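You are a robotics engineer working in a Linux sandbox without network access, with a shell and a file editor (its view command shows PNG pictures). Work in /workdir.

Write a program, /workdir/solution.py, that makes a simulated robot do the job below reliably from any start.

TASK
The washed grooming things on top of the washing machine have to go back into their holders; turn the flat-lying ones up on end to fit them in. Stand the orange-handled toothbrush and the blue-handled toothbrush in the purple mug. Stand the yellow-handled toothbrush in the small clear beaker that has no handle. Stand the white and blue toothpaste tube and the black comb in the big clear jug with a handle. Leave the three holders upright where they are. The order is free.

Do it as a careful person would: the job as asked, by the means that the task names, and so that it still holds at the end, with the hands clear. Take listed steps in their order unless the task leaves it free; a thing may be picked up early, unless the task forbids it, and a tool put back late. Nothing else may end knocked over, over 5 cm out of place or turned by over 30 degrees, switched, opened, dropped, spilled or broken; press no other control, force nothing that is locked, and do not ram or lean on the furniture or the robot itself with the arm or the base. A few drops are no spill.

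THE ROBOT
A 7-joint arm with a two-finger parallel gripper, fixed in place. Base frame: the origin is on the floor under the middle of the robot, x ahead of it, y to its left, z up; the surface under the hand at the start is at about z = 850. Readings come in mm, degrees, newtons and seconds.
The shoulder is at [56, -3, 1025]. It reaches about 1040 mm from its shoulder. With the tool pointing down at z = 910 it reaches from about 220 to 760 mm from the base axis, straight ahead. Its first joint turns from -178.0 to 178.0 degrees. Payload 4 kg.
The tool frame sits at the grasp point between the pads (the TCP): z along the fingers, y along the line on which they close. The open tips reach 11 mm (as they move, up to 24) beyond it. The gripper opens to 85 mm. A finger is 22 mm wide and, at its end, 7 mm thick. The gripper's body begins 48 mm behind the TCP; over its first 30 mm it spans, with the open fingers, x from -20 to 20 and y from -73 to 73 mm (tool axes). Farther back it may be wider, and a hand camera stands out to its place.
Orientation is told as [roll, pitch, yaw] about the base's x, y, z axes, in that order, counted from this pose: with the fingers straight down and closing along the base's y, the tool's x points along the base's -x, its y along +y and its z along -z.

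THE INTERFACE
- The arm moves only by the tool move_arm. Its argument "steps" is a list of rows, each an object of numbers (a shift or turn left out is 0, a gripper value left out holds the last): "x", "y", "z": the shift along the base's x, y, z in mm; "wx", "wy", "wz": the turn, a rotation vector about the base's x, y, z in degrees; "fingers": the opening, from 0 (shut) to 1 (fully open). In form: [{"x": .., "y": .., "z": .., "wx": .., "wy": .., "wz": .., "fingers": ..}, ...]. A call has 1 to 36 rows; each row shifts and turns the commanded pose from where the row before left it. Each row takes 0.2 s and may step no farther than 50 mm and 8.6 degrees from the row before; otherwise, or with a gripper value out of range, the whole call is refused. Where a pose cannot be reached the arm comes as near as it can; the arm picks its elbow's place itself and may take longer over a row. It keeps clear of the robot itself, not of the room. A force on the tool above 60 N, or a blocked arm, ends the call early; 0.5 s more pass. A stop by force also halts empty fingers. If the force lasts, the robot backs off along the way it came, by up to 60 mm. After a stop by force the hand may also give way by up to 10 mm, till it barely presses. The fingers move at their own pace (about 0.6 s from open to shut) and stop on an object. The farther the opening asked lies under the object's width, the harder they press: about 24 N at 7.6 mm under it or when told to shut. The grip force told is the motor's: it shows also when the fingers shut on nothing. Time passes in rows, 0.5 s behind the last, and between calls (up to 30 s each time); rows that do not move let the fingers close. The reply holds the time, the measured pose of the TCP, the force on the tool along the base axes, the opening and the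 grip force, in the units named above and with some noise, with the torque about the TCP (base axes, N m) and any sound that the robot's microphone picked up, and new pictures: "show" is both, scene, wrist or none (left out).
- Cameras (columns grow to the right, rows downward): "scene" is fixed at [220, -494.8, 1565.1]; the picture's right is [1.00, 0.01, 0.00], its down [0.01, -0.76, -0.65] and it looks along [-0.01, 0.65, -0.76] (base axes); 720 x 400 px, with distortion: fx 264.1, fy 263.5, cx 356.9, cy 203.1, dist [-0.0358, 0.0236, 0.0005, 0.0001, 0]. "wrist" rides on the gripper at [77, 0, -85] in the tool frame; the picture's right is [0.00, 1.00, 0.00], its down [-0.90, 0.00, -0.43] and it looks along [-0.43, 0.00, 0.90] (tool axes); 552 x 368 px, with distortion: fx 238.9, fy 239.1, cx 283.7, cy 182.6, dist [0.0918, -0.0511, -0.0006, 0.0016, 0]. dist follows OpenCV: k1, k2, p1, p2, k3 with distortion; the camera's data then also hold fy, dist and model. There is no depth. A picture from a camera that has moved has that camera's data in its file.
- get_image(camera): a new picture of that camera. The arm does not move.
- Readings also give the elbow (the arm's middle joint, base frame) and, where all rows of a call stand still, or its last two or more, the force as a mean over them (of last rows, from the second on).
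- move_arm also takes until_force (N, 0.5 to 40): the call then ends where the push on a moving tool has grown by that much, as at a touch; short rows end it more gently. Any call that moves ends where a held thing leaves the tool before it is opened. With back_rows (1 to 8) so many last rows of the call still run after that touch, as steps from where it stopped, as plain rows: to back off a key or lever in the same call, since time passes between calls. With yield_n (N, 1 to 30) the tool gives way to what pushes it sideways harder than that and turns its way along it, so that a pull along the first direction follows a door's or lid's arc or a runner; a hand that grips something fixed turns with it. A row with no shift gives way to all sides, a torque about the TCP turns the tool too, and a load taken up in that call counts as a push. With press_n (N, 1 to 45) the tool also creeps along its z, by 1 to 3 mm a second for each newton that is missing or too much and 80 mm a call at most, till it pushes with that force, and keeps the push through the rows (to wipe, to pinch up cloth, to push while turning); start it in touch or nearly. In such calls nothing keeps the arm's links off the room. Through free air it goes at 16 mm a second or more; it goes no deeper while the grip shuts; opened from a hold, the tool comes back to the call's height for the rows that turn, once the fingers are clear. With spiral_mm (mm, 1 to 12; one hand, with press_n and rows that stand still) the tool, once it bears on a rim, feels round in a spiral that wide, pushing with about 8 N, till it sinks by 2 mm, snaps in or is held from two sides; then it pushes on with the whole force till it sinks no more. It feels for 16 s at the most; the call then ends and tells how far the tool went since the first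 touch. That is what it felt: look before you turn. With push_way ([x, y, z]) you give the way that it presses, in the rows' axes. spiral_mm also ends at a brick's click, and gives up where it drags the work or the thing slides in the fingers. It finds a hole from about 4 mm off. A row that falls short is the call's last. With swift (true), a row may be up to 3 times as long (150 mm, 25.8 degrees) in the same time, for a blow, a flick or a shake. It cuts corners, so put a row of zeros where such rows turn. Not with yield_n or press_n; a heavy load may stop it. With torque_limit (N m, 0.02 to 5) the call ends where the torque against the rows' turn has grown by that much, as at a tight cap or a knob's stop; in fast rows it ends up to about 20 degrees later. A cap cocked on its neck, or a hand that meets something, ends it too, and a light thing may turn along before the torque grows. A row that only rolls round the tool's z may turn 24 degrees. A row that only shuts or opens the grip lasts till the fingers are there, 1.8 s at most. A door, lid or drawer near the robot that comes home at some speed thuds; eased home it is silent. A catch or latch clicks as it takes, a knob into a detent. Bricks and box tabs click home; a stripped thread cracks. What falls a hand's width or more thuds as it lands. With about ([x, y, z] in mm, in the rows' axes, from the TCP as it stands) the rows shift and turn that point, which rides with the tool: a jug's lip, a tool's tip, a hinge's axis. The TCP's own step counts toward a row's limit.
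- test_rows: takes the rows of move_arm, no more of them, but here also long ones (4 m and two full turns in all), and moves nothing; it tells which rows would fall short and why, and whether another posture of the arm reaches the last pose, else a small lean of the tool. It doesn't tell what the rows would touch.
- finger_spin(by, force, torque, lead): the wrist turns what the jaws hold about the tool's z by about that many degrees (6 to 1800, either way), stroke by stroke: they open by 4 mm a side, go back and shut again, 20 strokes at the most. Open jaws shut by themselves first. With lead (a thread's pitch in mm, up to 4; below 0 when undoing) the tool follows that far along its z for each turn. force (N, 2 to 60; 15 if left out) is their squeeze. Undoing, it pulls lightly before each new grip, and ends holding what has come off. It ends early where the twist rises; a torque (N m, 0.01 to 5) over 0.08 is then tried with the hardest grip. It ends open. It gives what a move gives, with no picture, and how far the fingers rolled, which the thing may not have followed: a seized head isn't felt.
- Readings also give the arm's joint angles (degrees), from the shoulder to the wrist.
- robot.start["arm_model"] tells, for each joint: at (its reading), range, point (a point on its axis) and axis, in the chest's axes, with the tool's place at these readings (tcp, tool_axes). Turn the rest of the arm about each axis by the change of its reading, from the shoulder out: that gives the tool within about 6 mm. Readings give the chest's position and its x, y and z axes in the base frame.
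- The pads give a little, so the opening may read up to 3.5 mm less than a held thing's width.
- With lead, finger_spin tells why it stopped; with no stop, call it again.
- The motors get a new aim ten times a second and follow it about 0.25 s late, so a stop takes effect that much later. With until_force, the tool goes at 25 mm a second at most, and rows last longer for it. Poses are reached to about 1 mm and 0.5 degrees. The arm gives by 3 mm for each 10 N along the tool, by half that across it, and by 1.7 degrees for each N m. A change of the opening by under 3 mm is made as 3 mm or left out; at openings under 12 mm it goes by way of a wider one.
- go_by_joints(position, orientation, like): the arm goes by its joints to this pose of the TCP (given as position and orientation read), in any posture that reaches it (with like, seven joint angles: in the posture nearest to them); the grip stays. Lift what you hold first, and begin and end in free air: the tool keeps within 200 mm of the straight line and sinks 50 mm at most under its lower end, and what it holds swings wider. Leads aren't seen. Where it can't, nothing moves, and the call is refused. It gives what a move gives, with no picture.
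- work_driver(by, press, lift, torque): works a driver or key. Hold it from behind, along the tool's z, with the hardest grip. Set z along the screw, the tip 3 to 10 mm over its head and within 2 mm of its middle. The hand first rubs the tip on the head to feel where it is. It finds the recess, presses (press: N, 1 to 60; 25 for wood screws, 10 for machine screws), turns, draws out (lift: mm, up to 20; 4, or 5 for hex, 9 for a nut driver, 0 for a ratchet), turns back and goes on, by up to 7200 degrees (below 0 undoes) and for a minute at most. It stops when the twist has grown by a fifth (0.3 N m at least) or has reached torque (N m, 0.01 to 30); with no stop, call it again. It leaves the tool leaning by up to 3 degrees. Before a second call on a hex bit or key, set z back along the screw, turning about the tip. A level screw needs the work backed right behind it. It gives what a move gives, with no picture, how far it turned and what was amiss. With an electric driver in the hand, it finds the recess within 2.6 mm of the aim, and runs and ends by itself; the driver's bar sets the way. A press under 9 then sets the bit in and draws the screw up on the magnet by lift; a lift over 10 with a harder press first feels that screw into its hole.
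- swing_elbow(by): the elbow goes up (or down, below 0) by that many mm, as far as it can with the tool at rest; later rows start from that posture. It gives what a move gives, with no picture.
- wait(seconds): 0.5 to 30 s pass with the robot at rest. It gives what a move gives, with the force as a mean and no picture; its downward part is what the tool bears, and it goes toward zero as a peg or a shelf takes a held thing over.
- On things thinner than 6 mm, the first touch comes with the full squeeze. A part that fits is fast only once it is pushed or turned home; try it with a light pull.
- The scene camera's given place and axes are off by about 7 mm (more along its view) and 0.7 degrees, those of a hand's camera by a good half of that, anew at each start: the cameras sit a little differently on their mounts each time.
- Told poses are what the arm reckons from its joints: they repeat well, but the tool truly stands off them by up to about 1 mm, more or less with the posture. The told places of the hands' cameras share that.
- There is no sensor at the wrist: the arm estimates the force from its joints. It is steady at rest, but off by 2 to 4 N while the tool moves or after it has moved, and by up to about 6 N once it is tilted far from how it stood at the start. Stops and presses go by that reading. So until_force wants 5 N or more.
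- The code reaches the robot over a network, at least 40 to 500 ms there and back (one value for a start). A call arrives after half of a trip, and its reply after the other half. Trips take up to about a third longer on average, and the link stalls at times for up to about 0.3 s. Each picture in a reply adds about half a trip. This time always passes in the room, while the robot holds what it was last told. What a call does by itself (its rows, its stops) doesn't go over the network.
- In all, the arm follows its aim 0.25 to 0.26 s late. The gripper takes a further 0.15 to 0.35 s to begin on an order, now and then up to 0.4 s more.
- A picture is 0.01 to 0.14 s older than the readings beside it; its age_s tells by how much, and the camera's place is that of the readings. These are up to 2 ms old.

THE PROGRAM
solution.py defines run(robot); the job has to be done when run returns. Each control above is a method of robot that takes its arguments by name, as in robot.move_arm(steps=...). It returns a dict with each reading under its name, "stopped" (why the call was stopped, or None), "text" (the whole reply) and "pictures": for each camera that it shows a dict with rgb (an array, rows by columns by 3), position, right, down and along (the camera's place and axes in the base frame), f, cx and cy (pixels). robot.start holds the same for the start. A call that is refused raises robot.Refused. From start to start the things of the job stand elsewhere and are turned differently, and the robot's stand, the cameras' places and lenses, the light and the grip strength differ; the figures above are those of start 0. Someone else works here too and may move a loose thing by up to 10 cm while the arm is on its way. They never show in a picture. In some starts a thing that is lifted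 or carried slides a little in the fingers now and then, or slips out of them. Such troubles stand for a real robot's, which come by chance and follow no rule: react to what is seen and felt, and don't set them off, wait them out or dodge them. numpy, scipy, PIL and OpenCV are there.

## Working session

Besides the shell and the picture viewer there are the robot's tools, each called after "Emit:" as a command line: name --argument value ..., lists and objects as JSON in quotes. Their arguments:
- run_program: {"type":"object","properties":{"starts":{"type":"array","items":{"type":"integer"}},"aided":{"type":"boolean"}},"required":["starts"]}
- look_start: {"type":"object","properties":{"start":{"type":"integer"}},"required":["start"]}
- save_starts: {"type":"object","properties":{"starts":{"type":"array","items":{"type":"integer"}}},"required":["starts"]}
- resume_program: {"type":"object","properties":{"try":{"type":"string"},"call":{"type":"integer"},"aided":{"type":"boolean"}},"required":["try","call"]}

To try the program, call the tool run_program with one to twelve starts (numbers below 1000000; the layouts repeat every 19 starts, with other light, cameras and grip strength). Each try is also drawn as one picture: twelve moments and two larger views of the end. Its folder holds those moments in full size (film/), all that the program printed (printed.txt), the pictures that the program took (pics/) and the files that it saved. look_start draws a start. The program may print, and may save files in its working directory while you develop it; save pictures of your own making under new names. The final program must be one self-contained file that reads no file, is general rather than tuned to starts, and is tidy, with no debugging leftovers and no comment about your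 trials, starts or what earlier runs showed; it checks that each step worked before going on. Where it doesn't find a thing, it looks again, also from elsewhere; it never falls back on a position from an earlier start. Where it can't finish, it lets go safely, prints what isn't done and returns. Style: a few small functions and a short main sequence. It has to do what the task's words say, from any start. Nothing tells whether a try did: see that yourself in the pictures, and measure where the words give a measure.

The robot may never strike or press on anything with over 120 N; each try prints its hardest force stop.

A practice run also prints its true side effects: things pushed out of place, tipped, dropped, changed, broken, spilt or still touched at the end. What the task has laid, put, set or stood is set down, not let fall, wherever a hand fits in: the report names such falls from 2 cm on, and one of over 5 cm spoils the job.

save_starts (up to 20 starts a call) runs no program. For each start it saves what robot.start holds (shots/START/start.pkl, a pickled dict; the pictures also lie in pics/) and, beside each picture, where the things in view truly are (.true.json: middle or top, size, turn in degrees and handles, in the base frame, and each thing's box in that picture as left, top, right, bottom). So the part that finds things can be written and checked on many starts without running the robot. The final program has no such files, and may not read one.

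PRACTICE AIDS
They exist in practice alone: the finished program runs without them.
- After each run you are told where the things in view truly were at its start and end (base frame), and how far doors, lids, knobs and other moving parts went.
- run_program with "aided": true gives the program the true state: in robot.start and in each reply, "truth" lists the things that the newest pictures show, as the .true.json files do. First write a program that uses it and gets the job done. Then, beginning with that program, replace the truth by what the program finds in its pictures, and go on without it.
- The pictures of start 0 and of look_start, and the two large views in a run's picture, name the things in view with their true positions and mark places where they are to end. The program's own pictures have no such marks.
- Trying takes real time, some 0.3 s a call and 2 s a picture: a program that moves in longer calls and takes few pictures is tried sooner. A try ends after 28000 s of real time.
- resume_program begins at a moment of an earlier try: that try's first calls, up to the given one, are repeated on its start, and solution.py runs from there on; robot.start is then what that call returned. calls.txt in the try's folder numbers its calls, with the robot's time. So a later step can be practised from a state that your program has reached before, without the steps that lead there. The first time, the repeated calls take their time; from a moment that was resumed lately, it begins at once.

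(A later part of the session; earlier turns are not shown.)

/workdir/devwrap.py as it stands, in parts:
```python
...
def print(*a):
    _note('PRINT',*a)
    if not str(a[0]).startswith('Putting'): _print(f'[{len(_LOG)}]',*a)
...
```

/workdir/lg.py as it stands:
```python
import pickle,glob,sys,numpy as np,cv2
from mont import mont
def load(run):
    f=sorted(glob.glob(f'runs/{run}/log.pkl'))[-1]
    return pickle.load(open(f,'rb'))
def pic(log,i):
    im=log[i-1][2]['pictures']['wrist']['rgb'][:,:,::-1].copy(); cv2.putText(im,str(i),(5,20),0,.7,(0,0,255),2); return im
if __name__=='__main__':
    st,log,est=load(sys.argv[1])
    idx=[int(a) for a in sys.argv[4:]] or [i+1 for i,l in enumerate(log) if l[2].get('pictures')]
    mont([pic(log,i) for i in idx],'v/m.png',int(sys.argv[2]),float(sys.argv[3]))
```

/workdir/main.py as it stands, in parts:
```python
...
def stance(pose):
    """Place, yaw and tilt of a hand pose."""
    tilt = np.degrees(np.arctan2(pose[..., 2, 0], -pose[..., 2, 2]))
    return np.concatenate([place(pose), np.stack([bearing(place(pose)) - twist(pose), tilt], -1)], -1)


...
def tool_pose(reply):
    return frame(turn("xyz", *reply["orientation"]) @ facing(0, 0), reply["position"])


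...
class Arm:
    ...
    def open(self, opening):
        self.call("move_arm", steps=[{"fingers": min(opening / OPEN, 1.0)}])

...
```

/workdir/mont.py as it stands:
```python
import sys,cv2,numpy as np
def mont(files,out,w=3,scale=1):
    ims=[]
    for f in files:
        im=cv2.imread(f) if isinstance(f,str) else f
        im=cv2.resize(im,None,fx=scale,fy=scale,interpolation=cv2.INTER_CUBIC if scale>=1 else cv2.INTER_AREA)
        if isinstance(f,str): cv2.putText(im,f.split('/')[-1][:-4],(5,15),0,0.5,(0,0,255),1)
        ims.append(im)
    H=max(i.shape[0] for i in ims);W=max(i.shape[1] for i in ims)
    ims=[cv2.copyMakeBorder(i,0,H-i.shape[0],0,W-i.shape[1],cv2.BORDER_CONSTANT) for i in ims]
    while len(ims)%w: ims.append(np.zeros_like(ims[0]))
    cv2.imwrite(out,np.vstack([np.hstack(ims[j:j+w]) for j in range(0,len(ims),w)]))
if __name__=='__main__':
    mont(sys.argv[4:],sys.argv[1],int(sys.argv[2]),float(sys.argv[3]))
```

Emit:
run_program --starts '[17,24,26,27,28,29]' --aided true

```text
start 17: the program ran to its end; ended at 890 s after 396 calls; force stops 0; side effects: jug was pushed out of place; picture: runs/021_start17/film.png
truly, at the start (base frame, mm): toothbrush middle [489.0, 35.0, 856.0], turned 68.0 degrees; purple tooth mug middle [577.0, 415.0, 894.0], turned -39.0 degrees; toothbrush middle [558.0, 93.0, 856.0], turned 68.0 degrees; mint paste tube middle [379.0, 551.0, 929.0], turned -130.0 degrees; measuring jug middle [670.0, 187.0, 913.0], turned -177.0 degrees; comb middle [443.0, 283.0, 852.0], turned 122.0 degrees; toothbrush middle [356.0, 224.0, 856.0], turned 68.0 degrees; rinsing beaker middle [290.0, 499.0, 893.0], turned 74.0 degrees; mouthwash bottle cap middle [636.0, -169.0, 1051.0], turned -45.0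 degrees; mouthwash bottle middle [636.0, -169.0, 974.0], turned -45.0 degrees; cold cream jar lid middle [721.0, -99.0, 939.0], turned -35.0 degrees
truly, at the end (base frame, mm): toothbrush middle [596.0, 395.0, 938.0], turned -23.0 degrees; purple tooth mug middle [577.0, 415.0, 894.0], turned -39.0 degrees; toothbrush middle [601.0, 408.0, 937.0], turned -23.0 degrees; mint paste tube middle [648.0, 186.0, 933.0], turned 83.0 degrees; measuring jug middle [674.0, 189.0, 913.0], turned -134.0 degrees; comb middle [687.0, 158.0, 934.0], turned 151.0 degrees; toothbrush middle [315.0, 501.0, 939.0], turned 20.0 degrees; rinsing beaker middle [290.0, 499.0, 893.0], turned 74.0 degrees; hair wax jar lid middle [509.0, 509.0, 883.0], turned -45.0 degrees
truly, parts that move: washing machine start button slides from 0 (shut) to 3 (open) mm: -0 at the start, -0 to -0 on the way, -0 at the end; washer tap lever turns from 0 (shut) to 90 (open) degrees: 90 at the start, 90 to 90 on the way, 90 at the end; hand soap bottle pump slides from 0 (shut) to 13 (open) mm: -0 at the start, -0 to -0 on the way, -0 at the end; washing machine soap drawer slides from 0 (shut) to 160 (open) mm: 0 at the start, 0 to 0 on the way, 0 at the end; ultrasonic cleaner lid turns from 0 (shut) to 100 (open) degrees: -0 at the start, -0 to -0 on the way, -0 at the end
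[56] Setback: it slipped out of the fingers.
[100] Setback: it slipped out of the fingers.
[145] Setback: it had to be laid aside for a better grip.
[309] Setback: it slipped out of the fingers.

start 24: the program ran to its end; ended at 1730 s after 630 calls; force stops 1, the hardest at 70 N; side effects: jug tipped; mint paste broken; jug was pushed out of place; picture: runs/021_start24/film.png
truly, at the start (base frame, mm): toothbrush middle [454.0, 71.0, 856.0], turned 68.0 degrees; purple tooth mug middle [363.0, 339.0, 894.0], turned 144.0 degrees; toothbrush middle [523.0, 129.0, 856.0], turned 68.0 degrees; mint paste tube middle [553.0, 521.0, 929.0], turned 60.0 degrees; measuring jug middle [618.0, 349.0, 913.0], turned 148.0 degrees; comb middle [318.0, 495.0, 852.0], turned 121.0 degrees; toothbrush middle [321.0, 260.0, 856.0], turned 68.0 degrees; rinsing beaker middle [218.0, 463.0, 893.0], turned 52.0 degrees; mouthwash bottle cap middle [601.0, -134.0, 1051.0], turned -45.0 degrees; mouthwash bottle middle [601.0, -134.0, 974.0], turned -45.0 degrees; cold cream jar lid middle [686.0, -63.0, 939.0], turned -35.0 degrees; cold cream jar middle [686.0, -63.0, 916.0], turned -35.0 degrees
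truly, at the end (base frame, mm): toothbrush middle [380.0, 318.0, 939.0], turned -36.0 degrees; purple tooth mug middle [362.0, 339.0, 894.0], turned 144.0 degrees; toothbrush middle [387.0, 331.0, 937.0], turned -18.0 degrees; mint paste tube middle [582.0, 296.0, 862.0], turned 58.0 degrees; measuring jug middle [551.0, 453.0, 885.0], turned -94.0 degrees; comb middle [514.0, 443.0, 860.0], turned 174.0 degrees; toothbrush middle [243.0, 463.0, 939.0], turned 1.0 degrees; rinsing beaker middle [219.0, 463.0, 893.0], turned 52.0 degrees; hair wax jar lid middle [474.0, 545.0, 883.0], turned -45.0 degrees
truly, parts that move: washing machine programme dial turns from 0 (shut) to 300 (open) degrees: 0 at the start, 0 to 0 on the way, 0 at the end; washer tap lever turns from 0 (shut) to 90 (open) degrees: 90 at the start, 90 to 90 on the way, 90 at the end; washing machine soap drawer slides from 0 (shut) to 160 (open) mm: 0 at the start, 0 to 0 on the way, 0 at the end; hand soap bottle pump slides from 0 (shut) to 13 (open) mm: -0 at the start, -0 to -0 on the way, -0 at the end; ultrasonic cleaner lid turns from 0 (shut) to 100 (open) degrees: -0 at the start, -0 to -0 on the way, -0 at the end; ultrasonic cleaner start button slides from 0 (shut) to 3 (open) mm: -0 at the start, -0 to -0 on the way, -0 at the end
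[51] Setback: it slipped out of the fingers.
[92] Setback: it slid in the fingers.
[139] Setback: it slipped out of the fingers.
[294] Setback: the arm did not get where it should.
[630] Not done: the toothpaste tube is not standing in the jug.
[630] Not done: the comb is not standing in the jug.

start 26: the program ran to its end; ended at 965 s after 376 calls; force stops 0; side effects: mint paste on the floor; picture: runs/021_start26/film.png
truly, at the start (base frame, mm): toothbrush middle [454.0, 71.0, 856.0], turned 67.0 degrees; purple tooth mug middle [561.0, 438.0, 894.0], turned 157.0 degrees; toothbrush middle [523.0, 128.0, 856.0], turned 67.0 degrees; mint paste tube middle [220.0, 450.0, 929.0], turned -121.0 degrees; measuring jug middle [617.0, 278.0, 913.0], turned -106.0 degrees; comb middle [384.0, 502.0, 852.0], turned -53.0 degrees; toothbrush middle [321.0, 260.0, 856.0], turned 67.0 degrees; rinsing beaker middle [474.0, 347.0, 893.0], turned 157.0 degrees; washing machine soap drawer middle [164.0, 369.0, 747.0], slid to 0.0 (shut 0.0, open 160.0)
truly, at the end (base frame, mm): toothbrush middle [565.0, 464.0, 940.0], turned 81.0 degrees; purple tooth mug middle [562.0, 438.0, 894.0], turned 157.0 degrees; toothbrush middle [559.0, 410.0, 934.0], turned -10.0 degrees; measuring jug middle [617.0, 278.0, 913.0], turned -106.0 degrees; comb middle [640.0, 248.0, 933.0], turned -17.0 degrees; toothbrush middle [498.0, 338.0, 939.0], turned -5.0 degrees; rinsing beaker middle [474.0, 347.0, 893.0], turned 157.0 degrees; hair wax jar lid middle [474.0, 544.0, 883.0], turned -45.0 degrees
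truly, parts that move: washing machine soap drawer slides from 0 (shut) to 160 (open) mm: 0 at the start, 0 to 0 on the way, 0 at the end; washer tap lever turns from 0 (shut) to 90 (open) degrees: 90 at the start, 90 to 90 on the way, 90 at the end; hand soap bottle pump slides from 0 (shut) to 13 (open) mm: -0 at the start, -0 to -0 on the way, -0 at the end; ultrasonic cleaner lid turns from 0 (shut) to 100 (open) degrees: -0 at the start, -0 to -0 on the way, -0 at the end; washing machine programme dial turns from 0 (shut) to 300 (open) degrees: 0 at the start, 0 to 0 on the way, 0 at the end
[50] Setback: it slipped out of the fingers.
[87] Setback: the fingers met something.
[124] Setback: the fingers met something.
[286] Setback: it slipped out of the fingers.
[330] Setback: it slipped out of the fingers.

start 27: the program ran to its end; ended at 1366 s after 514 calls; force stops 0; side effects: none; picture: runs/021_start27/film.png
truly, at the start (base frame, mm): toothbrush middle [454.0, 71.0, 856.0], turned 68.0 degrees; purple tooth mug middle [478.0, 434.0, 894.0], turned -143.0 degrees; toothbrush middle [523.0, 129.0, 856.0], turned 68.0 degrees; mint paste tube middle [565.0, 533.0, 929.0], turned -177.0 degrees; measuring jug middle [601.0, 366.0, 913.0], turned -109.0 degrees; comb middle [400.0, 346.0, 852.0], turned 137.0 degrees; toothbrush middle [321.0, 260.0, 856.0], turned 68.0 degrees; rinsing beaker middle [285.0, 505.0, 893.0], turned 39.0 degrees; washing machine programme dial middle [222.0, 166.0, 760.0], turned to 0.0 degrees (shut 0.0, open 300.0); hair wax jar lid middle [474.0, 545.0, 883.0], turned -45.0 degrees
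truly, at the end (base frame, mm): toothbrush middle [497.0, 447.0, 941.0], turned 10.0 degrees; purple tooth mug middle [477.0, 435.0, 894.0], turned -142.0 degrees; toothbrush middle [503.0, 437.0, 937.0], turned 20.0 degrees; mint paste tube middle [432.0, 339.0, 862.0], turned -149.0 degrees; measuring jug middle [627.0, 366.0, 913.0], turned -102.0 degrees; comb middle [653.0, 348.0, 933.0], turned -167.0 degrees; toothbrush middle [311.0, 509.0, 939.0], turned 21.0 degrees; rinsing beaker middle [286.0, 505.0, 893.0], turned 39.0 degrees; hair wax jar lid middle [474.0, 545.0, 883.0], turned -45.0 degrees
truly, parts that move: washing machine programme dial turns from 0 (shut) to 300 (open) degrees: 0 at the start, 0 to 0 on the way, 0 at the end; washing machine soap drawer slides from 0 (shut) to 160 (open) mm: 0 at the start, 0 to 0 on the way, 0 at the end; washer tap lever turns from 0 (shut) to 90 (open) degrees: 90 at the start, 90 to 90 on the way, 90 at the end; hand soap bottle pump slides from 0 (shut) to 13 (open) mm: -0 at the start, -0 to -0 on the way, -0 at the end; ultrasonic cleaner lid turns from 0 (shut) to 100 (open) degrees: -0 at the start, -0 to -0 on the way, -0 at the end
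[46] Setback: it slipped out of the fingers.
[90] Setback: it slipped out of the fingers.
[135] Setback: it slipped out of the fingers.
[300] Setback: it had to be laid aside for a better grip.
[346] Setback: it had to be laid aside for a better grip.
[392] Setback: it had to be laid aside for a better grip.
[438] Setback: it had to be laid aside for a better grip.
[484] Setback: it had to be laid aside for a better grip.
[514] Not done: the toothpaste tube is not standing in the jug.

start 28: the program ran to its end; ended at 1425 s after 521 calls; force stops 0; side effects: mint paste was dropped, not set down; picture: runs/021_start28/film.png
truly, at the start (base frame, mm): toothbrush middle [418.0, 106.0, 856.0], turned 68.0 degrees; purple tooth mug middle [565.0, 538.0, 894.0], turned 43.0 degrees; toothbrush middle [487.0, 164.0, 856.0], turned 68.0 degrees; mint paste tube middle [286.0, 490.0, 929.0], turned -162.0 degrees; measuring jug middle [586.0, 344.0, 913.0], turned 112.0 degrees; comb middle [422.0, 379.0, 852.0], turned -151.0 degrees; toothbrush middle [286.0, 295.0, 856.0], turned 68.0 degrees; rinsing beaker middle [132.0, 438.0, 893.0], turned 2.0 degrees; washing machine soap drawer middle [128.0, 405.0, 747.0], slid to 0.0 (shut 0.0, open 160.0)
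truly, at the end (base frame, mm): toothbrush middle [588.0, 523.0, 940.0], turned 16.0 degrees; purple tooth mug middle [565.0, 538.0, 894.0], turned 43.0 degrees; toothbrush middle [591.0, 537.0, 937.0], turned -1.0 degrees; mint paste tube middle [531.0, 301.0, 862.0], turned 47.0 degrees; measuring jug middle [625.0, 348.0, 913.0], turned 91.0 degrees; comb middle [626.0, 362.0, 924.0], turned -82.0 degrees; toothbrush middle [157.0, 442.0, 939.0], turned 21.0 degrees; rinsing beaker middle [132.0, 438.0, 893.0], turned 2.0 degrees; hair wax jar lid middle [438.0, 580.0, 883.0], turned -45.0 degrees
truly, parts that move: washing machine soap drawer slides from 0 (shut) to 160 (open) mm: 0 at the start, 0 to 0 on the way, 0 at the end; washer tap lever turns from 0 (shut) to 90 (open) degrees: 90 at the start, 90 to 90 on the way, 90 at the end; washing machine programme dial turns from 0 (shut) to 300 (open) degrees: 0 at the start, 0 to 0 on the way, 0 at the end; hand soap bottle pump slides from 0 (shut) to 13 (open) mm: -0 at the start, -0 to -0 on the way, -0 at the end; ultrasonic cleaner lid turns from 0 (shut) to 100 (open) degrees: -0 at the start, -0 to -0 on the way, -0 at the end; ultrasonic cleaner start button slides from 0 (shut) to 3 (open) mm: -0 at the start, -0 to -0 on the way, -0 at the end
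[50] Setback: it slipped out of the fingers.
[104] Setback: it had to be laid aside for a better grip.
[148] Setback: it slipped out of the fingers.
[315] Setback: it had to be laid aside for a better grip.
[359] Setback: it slipped out of the fingers.
[404] Setback: it had to be laid aside for a better grip.
[447] Setback: it slipped out of the fingers.
[491] Setback: it slipped out of the fingers.
[521] Not done: the toothpaste tube is not standing in the jug.

start 29: the program ran to its end; ended at 1056 s after 430 calls; force stops 0; side effects: none; picture: runs/021_start29/film.png
truly, at the start (base frame, mm): toothbrush middle [454.0, 71.0, 856.0], turned 68.0 degrees; purple tooth mug middle [467.0, 410.0, 894.0], turned 49.0 degrees; toothbrush middle [523.0, 129.0, 856.0], turned 68.0 degrees; mint paste tube middle [607.0, 464.0, 929.0], turned -171.0 degrees; measuring jug middle [590.0, 242.0, 913.0], turned 54.0 degrees; comb middle [396.0, 268.0, 852.0], turned -32.0 degrees; toothbrush middle [321.0, 260.0, 856.0], turned 68.0 degrees; rinsing beaker middle [223.0, 413.0, 893.0], turned 96.0 degrees
truly, at the end (base frame, mm): toothbrush middle [486.0, 435.0, 938.0], turned 153.0 degrees; purple tooth mug middle [467.0, 410.0, 894.0], turned 49.0 degrees; toothbrush middle [473.0, 435.0, 937.0], turned 83.0 degrees; mint paste tube middle [591.0, 261.0, 933.0], turned -117.0 degrees; measuring jug middle [594.0, 244.0, 913.0], turned 56.0 degrees; comb middle [626.0, 254.0, 934.0], turned -136.0 degrees; toothbrush middle [249.0, 408.0, 939.0], turned 6.0 degrees; rinsing beaker middle [223.0, 413.0, 893.0], turned 96.0 degrees; hair wax jar lid middle [474.0, 545.0, 883.0], turned -45.0 degrees
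truly, parts that move: washing machine soap drawer slides from 0 (shut) to 160 (open) mm: 0 at the start, 0 to 0 on the way, 0 at the end; washer tap lever turns from 0 (shut) to 90 (open) degrees: 90 at the start, 90 to 90 on the way, 90 at the end; washing machine programme dial turns from 0 (shut) to 300 (open) degrees: 0 at the start, 0 to 0 on the way, 0 at the end; hand soap bottle pump slides from 0 (shut) to 13 (open) mm: -0 at the start, -0 to -0 on the way, -0 at the end; ultrasonic cleaner lid turns from 0 (shut) to 100 (open) degrees: -0 at the start, -0 to -0 on the way, -0 at the end
[46] Setback: it slipped out of the fingers.
[86] Setback: it slipped out of the fingers.
[130] Setback: it slipped out of the fingers.
[206] Setback: it had to be laid aside for a better grip.
[342] Setback: it slipped out of the fingers.
```

```bash
cd /workdir && cat > ev.py <<'EOF'
"""ev.py RUN...: state of tube and holders at each setback"""
import lg,sys,re,numpy as np
from main import tool_pose,stance
SH={'purple tooth mug':'mug','mint paste tube':'tube','measuring jug':'jug','rinsing beaker':'beak'}
for run in sys.argv[1:]:
    st,log,est=lg.load(run); rs=[st]+[l[2] for l in log]; last={t['name']:t for t in st['truth']}
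    for l in open(f'runs/{run}/printed.txt'):
        m=re.match(r'\[(\d+)\] Setback: (.*)',l)
        if not m: continue
        i=int(m[1]); now={t['name']:t for r in rs[:i+14] for t in r.get('truth',[])}; out=[]
        for n in SH:
            a,b=last.get(n),now.get(n)
            if a and b and (np.linalg.norm(np.subtract(a['centre'],b['centre']))>3 or abs((a['yaw']-b['yaw']+180)%360-180)>5):
                out.append(f"{SH[n]} {[int(x) for x in b['centre']]} y{b['yaw']:.0f} t{b['tilt']}")
        last=now
        print(run[4:],i,m[2][:14],stance(tool_pose(rs[i])).round().astype(int).tolist(),'; '.join(out))
EOF
python3 ev.py $(cd runs; ls -d 021_*)
```

```text
start17 56 it slipped out [449, 367, 1140, -254, -42] tube [511, 286, 862] y-167 t95
start17 100 it slipped out [520, 182, 1093, -48, -13] tube [552, 191, 862] y44 t95; jug [674, 189, 913] y-134 t0
start17 145 it had to be l [424, 322, 910, -15, 0] tube [465, 312, 862] y76 t95
start17 309 it slipped out [514, 264, 1108, -21, 1] tube [452, 237, 862] y53 t95
start24 51 it slipped out [480, 302, 1127, -24, -25] tube [554, 275, 862] y-129 t95
start24 92 it slid in the [590, 247, 914, -36, 10] 
start24 139 it slipped out [483, 303, 1118, -24, -25] tube [591, 303, 862] y55 t95; jug [622, 355, 913] y143 t0
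start24 294 the arm did no [542, 347, 962, -214, 59] tube [582, 296, 862] y58 t95; jug [551, 453, 885] y-94 t87
start26 50 it slipped out [382, 302, 1136, -253, -34] tube [417, 175, 863] y30 t94
start26 87 the fingers me [450, 123, 883, -60, 30] 
start26 124 the fingers me [451, 124, 883, -61, 30] 
start26 286 it slipped out [447, 130, 916, -55, 30] tube [425, 165, 862] y33 t95
start26 330 it slipped out [476, 159, 1133, -105, 0] tube [414, -152, 12] y-110 t95
start27 46 it slipped out [495, 295, 1132, -275, -27] tube [503, 184, 862] y4 t95
start27 90 it slipped out [478, 270, 1108, -33, -18] tube [429, 180, 862] y123 t95
start27 135 it slipped out [488, 269, 1118, -275, -25] tube [543, 405, 862] y151 t95
start27 300 it had to be l [473, 265, 890, -60, 60] tube [428, 344, 862] y-150 t95; jug [627, 366, 913] y-102 t0
start27 346 it had to be l [450, 304, 910, -240, 0] tube [431, 339, 862] y-149 t95
start27 392 it had to be l [450, 304, 909, -240, 0] 
start27 438 it had to be l [451, 304, 909, -240, 0] 
start27 484 it had to be l [451, 304, 908, -240, 0] 
start28 50 it slipped out [400, 363, 1135, -264, -33] tube [298, 182, 862] y177 t95
start28 104 it had to be l [325, 393, 910, -150, 20] tube [371, 425, 862] y-60 t95
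start28 148 it slipped out [439, 364, 1092, -1, -11] tube [481, 367, 862] y107 t95; jug [603, 343, 913] y77 t0
start28 315 it had to be l [352, 379, 908, 15, 0] tube [394, 390, 862] y104 t95
start28 359 it slipped out [470, 344, 1128, -61, 0] tube [517, 337, 862] y-135 t95; jug [606, 345, 913] y78 t0
start28 404 it had to be l [354, 400, 909, -30, 0] tube [390, 380, 862] y-121 t95
start28 447 it slipped out [436, 351, 995, -29, 30] tube [426, 419, 862] y64 t95
start28 491 it slipped out [487, 342, 1130, -241, 0] tube [531, 301, 862] y47 t95; jug [625, 348, 913] y91 t0
start29 46 it slipped out [489, 196, 1132, -282, -25] tube [473, 67, 862] y9 t95
start29 86 it slipped out [481, 14, 913, -82, 30] tube [478, 70, 862] y18 t95
start29 130 it slipped out [479, 218, 1118, -32, -25] tube [578, 144, 862] y40 t95
start29 206 it had to be l [456, 325, 910, -45, 0] 
start29 342 it slipped out [527, 176, 1144, -39, -12] tube [486, 105, 862] y-174 t95; jug [594, 244, 913] y56 t0
```

```bash
cd /workdir && wc -l main.py && sed -n 1,380p main.py
```

```text
1041 main.py
"""Stand the toothbrushes, the toothpaste tube and the comb in their holders on the washing machine.

Everything is found with the hand camera, by fitting simple models to its pictures.
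Lengths are in mm and angles in degrees. Poses are 4 x 4 matrices, or stacks of them.
"""
from contextlib import suppress
from dataclasses import dataclass

import cv2
import numpy as np
from scipy.ndimage import distance_transform_edt, map_coordinates
from scipy.optimize import least_squares
from scipy.spatial.transform import Rotation

TOP = 850.0                                 # height of the washing machine's top
TOP_SIZE = np.array([535.0, 596.0])         # its depth and width
FLOOR = 4.0                                 # thickness of a holder's bottom
SHOULDER = np.array([58.0, 0.0, 1025.0])
UPPER_ARM, FOREARM, HAND = 421.0, 314.0, 310.0
CAMERA = np.array([77.0, 0.0, -85.0])       # in the tool frame
PINCH = np.array([-3.0, 0.0, 18.0])         # where a thing sits between the pads, in the tool frame
OPEN = 85.0
SPREAD = 16.0                               # how far the fingers part to let go
PLAIN = 0.5                                 # the fit from which a thing needs no closer look
UP = np.array([0.0, 0.0, 1.0])


class Setback(Exception):
    """A step did not work out."""


# ---------------------------------------------------------------- geometry

def turn(axes, *degrees):
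    angles = np.stack(np.broadcast_arrays(*degrees), -1)
    return Rotation.from_euler(axes, angles.reshape(-1, len(axes)), degrees=True).as_matrix().reshape(angles.shape[:-1] + (3, 3))


def toward(degrees):
    return np.stack([np.cos(np.radians(degrees)), np.sin(np.radians(degrees)), np.zeros_like(degrees)], -1)


def bearing(vector):
    return np.degrees(np.arctan2(vector[..., 1], vector[..., 0]))


def length(vector):
    return np.linalg.norm(vector, axis=-1)


def grid(*axes):
    return np.stack(np.meshgrid(*axes, indexing="ij"), -1).reshape(-1, len(axes)).astype(float)


def disc(radius, step):
    offsets = grid(*[np.arange(-(radius // step), radius // step + 1) * step] * 2)
    return offsets[length(offsets) <= radius]


def frame(rotation=np.eye(3), origin=(0.0, 0.0, 0.0)):
    pose = np.zeros(np.broadcast_shapes(rotation.shape[:-2], np.shape(origin)[:-1]) + (4, 4))
    pose[..., :3, :3], pose[..., :3, 3], pose[..., 3, 3] = rotation, origin, 1
    return pose


def shift(offset):
    return frame(origin=offset)


def place(pose):
    return pose[..., :3, 3]


def placed(pose, points):
    return np.asarray(points) @ np.swapaxes(pose[..., :3, :3], -1, -2) + pose[..., None, :3, 3]


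def raised(pose, height):
    return shift(np.multiply.outer(height, UP)) @ pose


def on_top(xy):
    return np.c_[xy[:, :2], np.full(len(xy), TOP)]


def flat_poses(p):
    """Poses on the top, from rows of x, y and yaw."""
    return frame(turn("z", p[:, 2]), on_top(p))


def around(pose, radius, step):
    return place(pose)[:2] + disc(radius, step)


def lean_of(pose):
    return np.degrees(np.arccos(np.clip(pose[2, 2], -1, 1)))


def close(a, b, mm, degrees):
    angle = np.degrees(Rotation.from_matrix(a[:3, :3] @ b[:3, :3].T).magnitude())
    return length(place(a) - place(b)) < mm and angle < degrees


def facing(yaw, tilt):
    """The hand's axes. The camera is on the side away from the yaw; a tilt below 0 swings it under the hand."""
    return turn("ZY", yaw, np.add(tilt, 180))


def twist(pose):
    """How far the hand is turned clockwise from facing away from the base. The last joint cannot pass 0 or 360."""
    return (bearing(place(pose)) + 90 - bearing(pose[..., :3, 1])) % 360


def stance(pose):
    """Place, yaw and tilt of a hand pose."""
    tilt = np.degrees(np.arctan2(pose[..., 2, 0], -pose[..., 2, 2]))
    return np.concatenate([place(pose), np.stack([bearing(place(pose)) - twist(pose), tilt], -1)], -1)


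def best_fit(score, seeds, steps, keep=12):
    """The parameters with the best score, and that score: the best seeds are refined in ever smaller steps."""
    values = np.concatenate([score(part) for part in np.array_split(seeds, len(seeds) // 2000 + 1)])
    best = seeds[np.argsort(-values)[:keep]]
    moves = grid(*[[0, -step, step] if step else [0] for step in steps])
    for scale in 0.7 ** np.arange(7):
        tries = best[:, None] + moves * scale
        values = score(tries.reshape(-1, len(steps))).reshape(len(best), -1)
        best = tries[np.arange(len(best)), values.argmax(1)]
    return best[values.max(1).argmax()], values.max()


# ---------------------------------------------------------------- pictures

def ramp(value, low, high):
    return np.clip((value - low) / (high - low), 0, 1)


def tool_pose(reply):
    return frame(turn("xyz", *reply["orientation"]) @ facing(0, 0), reply["position"])


def tip_reach(opening):
    """How far the fingertips stand beyond the TCP."""
    return np.interp(opening, [0, 30, 45, 65, 85], [24, 23.7, 22, 18, 11])


def colour_layers(rgb):
    """How well each pixel fits each colour, from 0 to 1, after balancing on the white top."""
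    rgb = rgb.astype(np.float32) + 1
    grey = rgb.mean(2)
    white = (np.ptp(rgb, axis=2) < 0.3 * grey) & (grey >= np.percentile(grey, 70))
    rgb = cv2.GaussianBlur(rgb / np.median(rgb[white], axis=0), (0, 0), 0.8)
    grey = rgb.mean(2)
    r, g, b = np.moveaxis(rgb / (rgb.max(2, keepdims=True) + 0.1), 2, 0)
    return {"grey": grey,
            "light": ramp(grey, 0.65, 1.15),
            "black": ramp(rgb.max(2), 0.8, 0.3),
            "orange": ramp(np.minimum(r - g, 0.7 * (r - b)), 0.08, 0.45),
            "yellow": ramp(g - b - np.abs(r - g), 0.05, 0.55),
            "blue": ramp(b - r, 0.05, 0.55),
            "purple": ramp(np.minimum(r, b) - g, 0.03, 0.2)}


class View:
    """A picture of the hand camera, with its place and its colour layers."""

    def __init__(self, reply, mount):
        self.camera, self.tool, self.opening = reply["pictures"]["wrist"], tool_pose(reply), reply["width"]
        self.layers = colour_layers(self.camera["rgb"])
        self.set_mount(mount)

    def set_mount(self, mount):
        """Shift and roll the camera from its told place."""
        axes = np.array([self.camera[name] for name in ("right", "down", "along")]).T
        self.eye, self.axes = self.camera["position"] + axes @ mount[:3], axes @ turn("z", mount[3])
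        tips = grid([11], [-self.opening / 2, self.opening / 2], [tip_reach(self.opening)])
        self.tips = self.project(placed(self.tool, tips))

    def project(self, points):
        x, y, z = np.moveaxis((points - self.eye) @ self.axes, -1, 0)
        x, y = np.clip(x / np.maximum(z, 1), -1.4, 1.4), np.clip(y / np.maximum(z, 1), -1, 1)
        k1, k2, p1, p2 = self.camera["dist"][:4]
        r2 = x * x + y * y
        gain = 1 + k1 * r2 + k2 * r2 * r2
        u = x * gain + 2 * p1 * x * y + p2 * (r2 + 2 * x * x)
        v = y * gain + 2 * p2 * x * y + p1 * (r2 + 2 * y * y)
        return np.stack([u * self.camera["f"] + self.camera["cx"], v * self.camera["fy"] + self.camera["cy"]], -1)

    def shows(self, pixels):
        """Which pixels lie in the picture and are not covered by the fingers."""
        u, v = np.moveaxis(pixels, -1, 0)
        rows, columns = self.layers["grey"].shape
        (left, row), (right, _) = self.tips
        beside_fingers = (v < row) | ((u > left + 8) & (u < right - 8) & (v < row + 100))
        return beside_fingers & (u > 2) & (u < columns - 3) & (v > 2) & (v < rows - 3)

    def read(self, layer, pixels):
        return map_coordinates(self.layers[layer], [pixels[..., 1], pixels[..., 0]], order=1)


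def calibrate(views):
    """The camera's offset on its mount, from the outline of the open fingertips."""
    view, y = views[0], views[0].opening / 2
    grey = np.max([v.camera["rgb"] for v in views], 0).mean(2)
    grey = cv2.resize(grey, None, fx=3, fy=3, interpolation=cv2.INTER_CUBIC)
    dark = grey < 0.55 * np.percentile(grey[len(grey) // 2:], 70)
    gap = (distance_transform_edt(~dark) - distance_transform_edt(dark) + dark - 0.5) / 3
    edges = [([7, y + 1.5, 11], [7, y + 5, 11]), ([0, y, 11], [-8, y, 11]), ([-12, y, 0], [-12, y, -22])]
    outline = np.vstack([np.linspace(a, b, 6) * [1, side, 1] for a, b in edges for side in (1, -1)])

    def misfit(mount):
        view.set_mount(mount)
        return map_coordinates(gap, view.project(placed(view.tool, outline)).T[::-1] * 3 + 1, order=1)

    limit = np.array([18, 18, 18, 2])
    fits = [least_squares(misfit, seed, bounds=(-limit, limit), loss="soft_l1", f_scale=0.5)
            for seed in grid([-4, 4], [-4, 4], [-4, 4], [0])]
    return min(fits, key=lambda fit: fit.cost).x


# ---------------------------------------------------------------- models

@dataclass
class Mark:
    """Points of a thing that should (weight above 0) or should not show a colour."""
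    layer: str
    weight: float
    points: np.ndarray
    normals: np.ndarray = None

    def above(self, height):
        kept = self.points[:, 2] > height
        return Mark(self.layer, self.weight, self.points[kept], None if self.normals is None else self.normals[kept])


@dataclass(eq=False)
class Holder:
    """A cup with the radii of its base and rim. Its frame stands on the top, with x toward any handle."""
    name: str
    base: float
    rim: float
    height: float
    least_fit: float        # the fit from which it counts as seen
    purple: bool = False
    handle: np.ndarray = None
    pose: np.ndarray = None
    views: list = None      # the last close pictures of it

    @property
    def body(self):
        rings = [(self.rim, self.height - 2), ((self.rim + self.base) / 2, self.height / 2), (self.base, FLOOR)]
        wall = np.vstack([(radius - 1) * toward(np.arange(0, 360, 10)) + z * UP for radius, z in rings])
        return np.vstack([balls(wall, 2)] + ([] if self.handle is None else [balls(self.handle, 8)]))


@dataclass(eq=False)
class Thing:
    """A grooming thing. Its frame has the origin at its foot, z along it and y across its broad side."""
    name: str
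    holder: Holder
    marks: list
    body: np.ndarray
    middle: float           # how far from its foot the part is by which it is found
    girth: float            # the height of its foot when it lies
    rests: list             # its lean when it lies, and 0 if it can also stand
    least_fit: float        # the fit from which it counts as seen on the top
    faint_fit: float        # the fit that will do where it is partly hidden, in a holder or in the hand
    grip_at: float          # how far from its foot it is taken when it lies
    grip_tilt: float
    width: float
    lean: float             # how it should lean when it is let go
    reversible: bool = False
    pose: np.ndarray = None
    views: list = None
    stowed: bool = False
    tries: int = 0


@dataclass
class Grip:
    hand: np.ndarray
    held: np.ndarray        # the thing's pose in the tool frame
    opening: float          # the opening to come with
    cost: float
    makeshift: bool = False  # good only for laying the thing down elsewhere


def balls(centres, radius):
    """Bodies are sets of balls: rows of x, y, z and radius."""
    return np.c_[centres, np.broadcast_to(radius, len(centres))]


def brush(colour, holder):
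    handle, neck = np.linspace(12, 88, 8), np.linspace(106, 140, 5)
    marks = [Mark(colour, 0.7, grid([0], [-2, 2], handle)), Mark(colour, -0.7, grid([0], [-9, 9], handle)),
             Mark(colour, 0.3, grid([0], [0], [3, 6, 93, 96])), Mark(colour, -0.3, grid([0], [0], [-5, -2, 100, 103])),
             Mark("light", 0.3, grid([0], [0], neck)), Mark("light", -0.3, grid([0], [-8, 8], neck)),
             Mark("blue", 0.5, grid([0], [-8, 0, 8], [162, 171, 180]))]
    axis = grid([0], [0], np.linspace(5, 177, 22))
    body = balls(axis, np.interp(axis[:, 2], [100, 145, 165], [5.5, 4, 10]))
    return Thing(f"{colour} toothbrush", holder, marks, body, middle=50, girth=6, rests=[90],
                 least_fit=0.5, faint_fit=0.4, grip_at=126, grip_tilt=30, width=10, lean=15)


def comb(holder):
    along, across = np.linspace(8, 152, 14), [-12, -4, 4, 12]
    marks = [Mark("black", 0.3, grid([0], [-6, 6], along)), Mark("black", -0.3, grid([0], [-24, 24], along)),
             Mark("black", 0.4, grid([0], [-14, 14], along)), Mark("black", -0.4, grid([0], [-18, 18], along)),
             Mark("black", 0.3, grid([0], across, [2, 5, 155, 158])),
             Mark("black", -0.3, grid([0], across, [-5, -2, 162, 165]))]
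    body = balls(grid([0], [-13, 0, 13], np.linspace(3, 157, 16)), 3)
    return Thing("comb", holder, marks, body, middle=80, girth=2.5, rests=[90],
                 least_fit=0.33, faint_fit=0.26, grip_at=140, grip_tilt=40, width=32, lean=6, reversible=True)


def tube(holder):
    def section(z):
        share = ramp(z, 20, 158)
        return 15.7 - 14.7 * share ** 1.7, 15.5 + 9 * share

    def on_faces(weight, *patches):
        angle, z = np.vstack([grid(*patch) for patch in patches]).T
        (x, y, _), (depth, breadth) = toward(angle).T, section(z)
        points, normals = np.c_[x * depth, y * breadth, z], np.c_[x * breadth, y * depth, 0.1 * x * breadth]
        normals /= length(normals)[:, None]
        return Mark("blue", weight, np.r_[points, points * [-1, -1, 1]], np.r_[normals, normals * [-1, -1, 1]])

    band, name, stripe = [-52, -35, -12, 12, 35, 52], np.linspace(80, 124, 6), np.linspace(56, 141, 7)
    marks = [on_faces(0.6, (band, [25, 43])), on_faces(-0.6, (band, [16, 51.5]), ([-81, 81], [26.5, 41.5])),
             on_faces(0.7, ([-36, -14], name), ([37], stripe)),
             on_faces(-0.7, ([-56, 3, 22, 54], name), ([-36, -14, 10], [69, 135, 150]))]
    centres = grid([0], [-1, 0, 1], np.linspace(17, 155, 13))
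    depth, breadth = section(centres[:, 2])
    centres[:, 1] *= breadth - depth
    return Thing("toothpaste tube", holder, marks, balls(centres, depth + 1), middle=35, girth=18, rests=[95, 0],
                 least_fit=0.32, faint_fit=0.035, grip_at=130, grip_tilt=30, width=42, lean=0)


def hand_body(opening):
    y, tip = opening / 2, tip_reach(opening)
    finger = np.array([[6, y + 3, tip - 5, 5], [-6, y + 3, tip - 5, 5], [6, y + 4, tip - 15, 6], [-6, y + 4, tip - 15, 6],
                       [0, y + 6, tip - 28, 12], [0, y + 16, tip - 46, 16], [0, 0.6 * y + 12, -45, 21],
                       [0, 0.5 * y + 36, -52, 18], [0, 0.25 * y + 46, -75, 19], [0, 18, -90, 32], [55, 25, -148, 27]])
    middle = [[83, 0, -98, 22], [55, 0, -110, 22], [-42, 0, -110, 24], [0, 0, -120, 44], [0, 0, -170, 48], [0, 0, -220, 48]]
    return np.vstack([finger, finger * [1, -1, 1, 1], middle])


def moved(body, pose):
    return balls(placed(pose, body[:, :3]), body[:, 3])


class Scene:
    """The top, the holders and the things, as far as they have been found."""

    def __init__(self, top):
        handle = np.array([[54, 0, 116], [64, 0, 113], [75, 0, 109], [84, 0, 100], [87, 0, 88],
                           [87, 0, 76], [86, 0, 64], [80, 0, 52], [68, 0, 45], [55, 0, 41]])
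        mug = Holder("mug", 30, 37, 88, least_fit=0.7, purple=True)
        jug = Holder("jug", 40, 46.5, 125, least_fit=0.25, handle=handle)
        beaker = Holder("beaker", 26.5, 32.5, 85, least_fit=0.235)
        self.holders = [mug, jug, beaker]
        self.things = [tube(jug), comb(jug), brush("blue", mug), brush("orange", mug), brush("yellow", beaker)]
        self.top, self.surveys = top, 0

    def found(self):
        return [item for item in self.holders + self.things if item.pose is not None]

    def obstacles(self, but=None):
        return np.vstack([np.zeros((0, 4))] + [moved(item.body, item.pose) for item in self.found() if item is not but])

    def free_places(self, item, spot, radius):
        """The places on the top around a spot that nothing but the item is known to take up."""
        places, taken = around(spot, radius, 5), []
        places = places[(abs(placed(np.linalg.inv(self.top), on_top(places))[:, :2]) < TOP_SIZE / 2).all(1)]
        for other in self.found():
            if other is not item and isinstance(other, Holder):
                taken.append([*place(other.pose), other.rim])
            elif other is not item and not other.stowed:
                taken.extend(moved(other.body, other.pose))
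        for x, y, _, size in taken:
```

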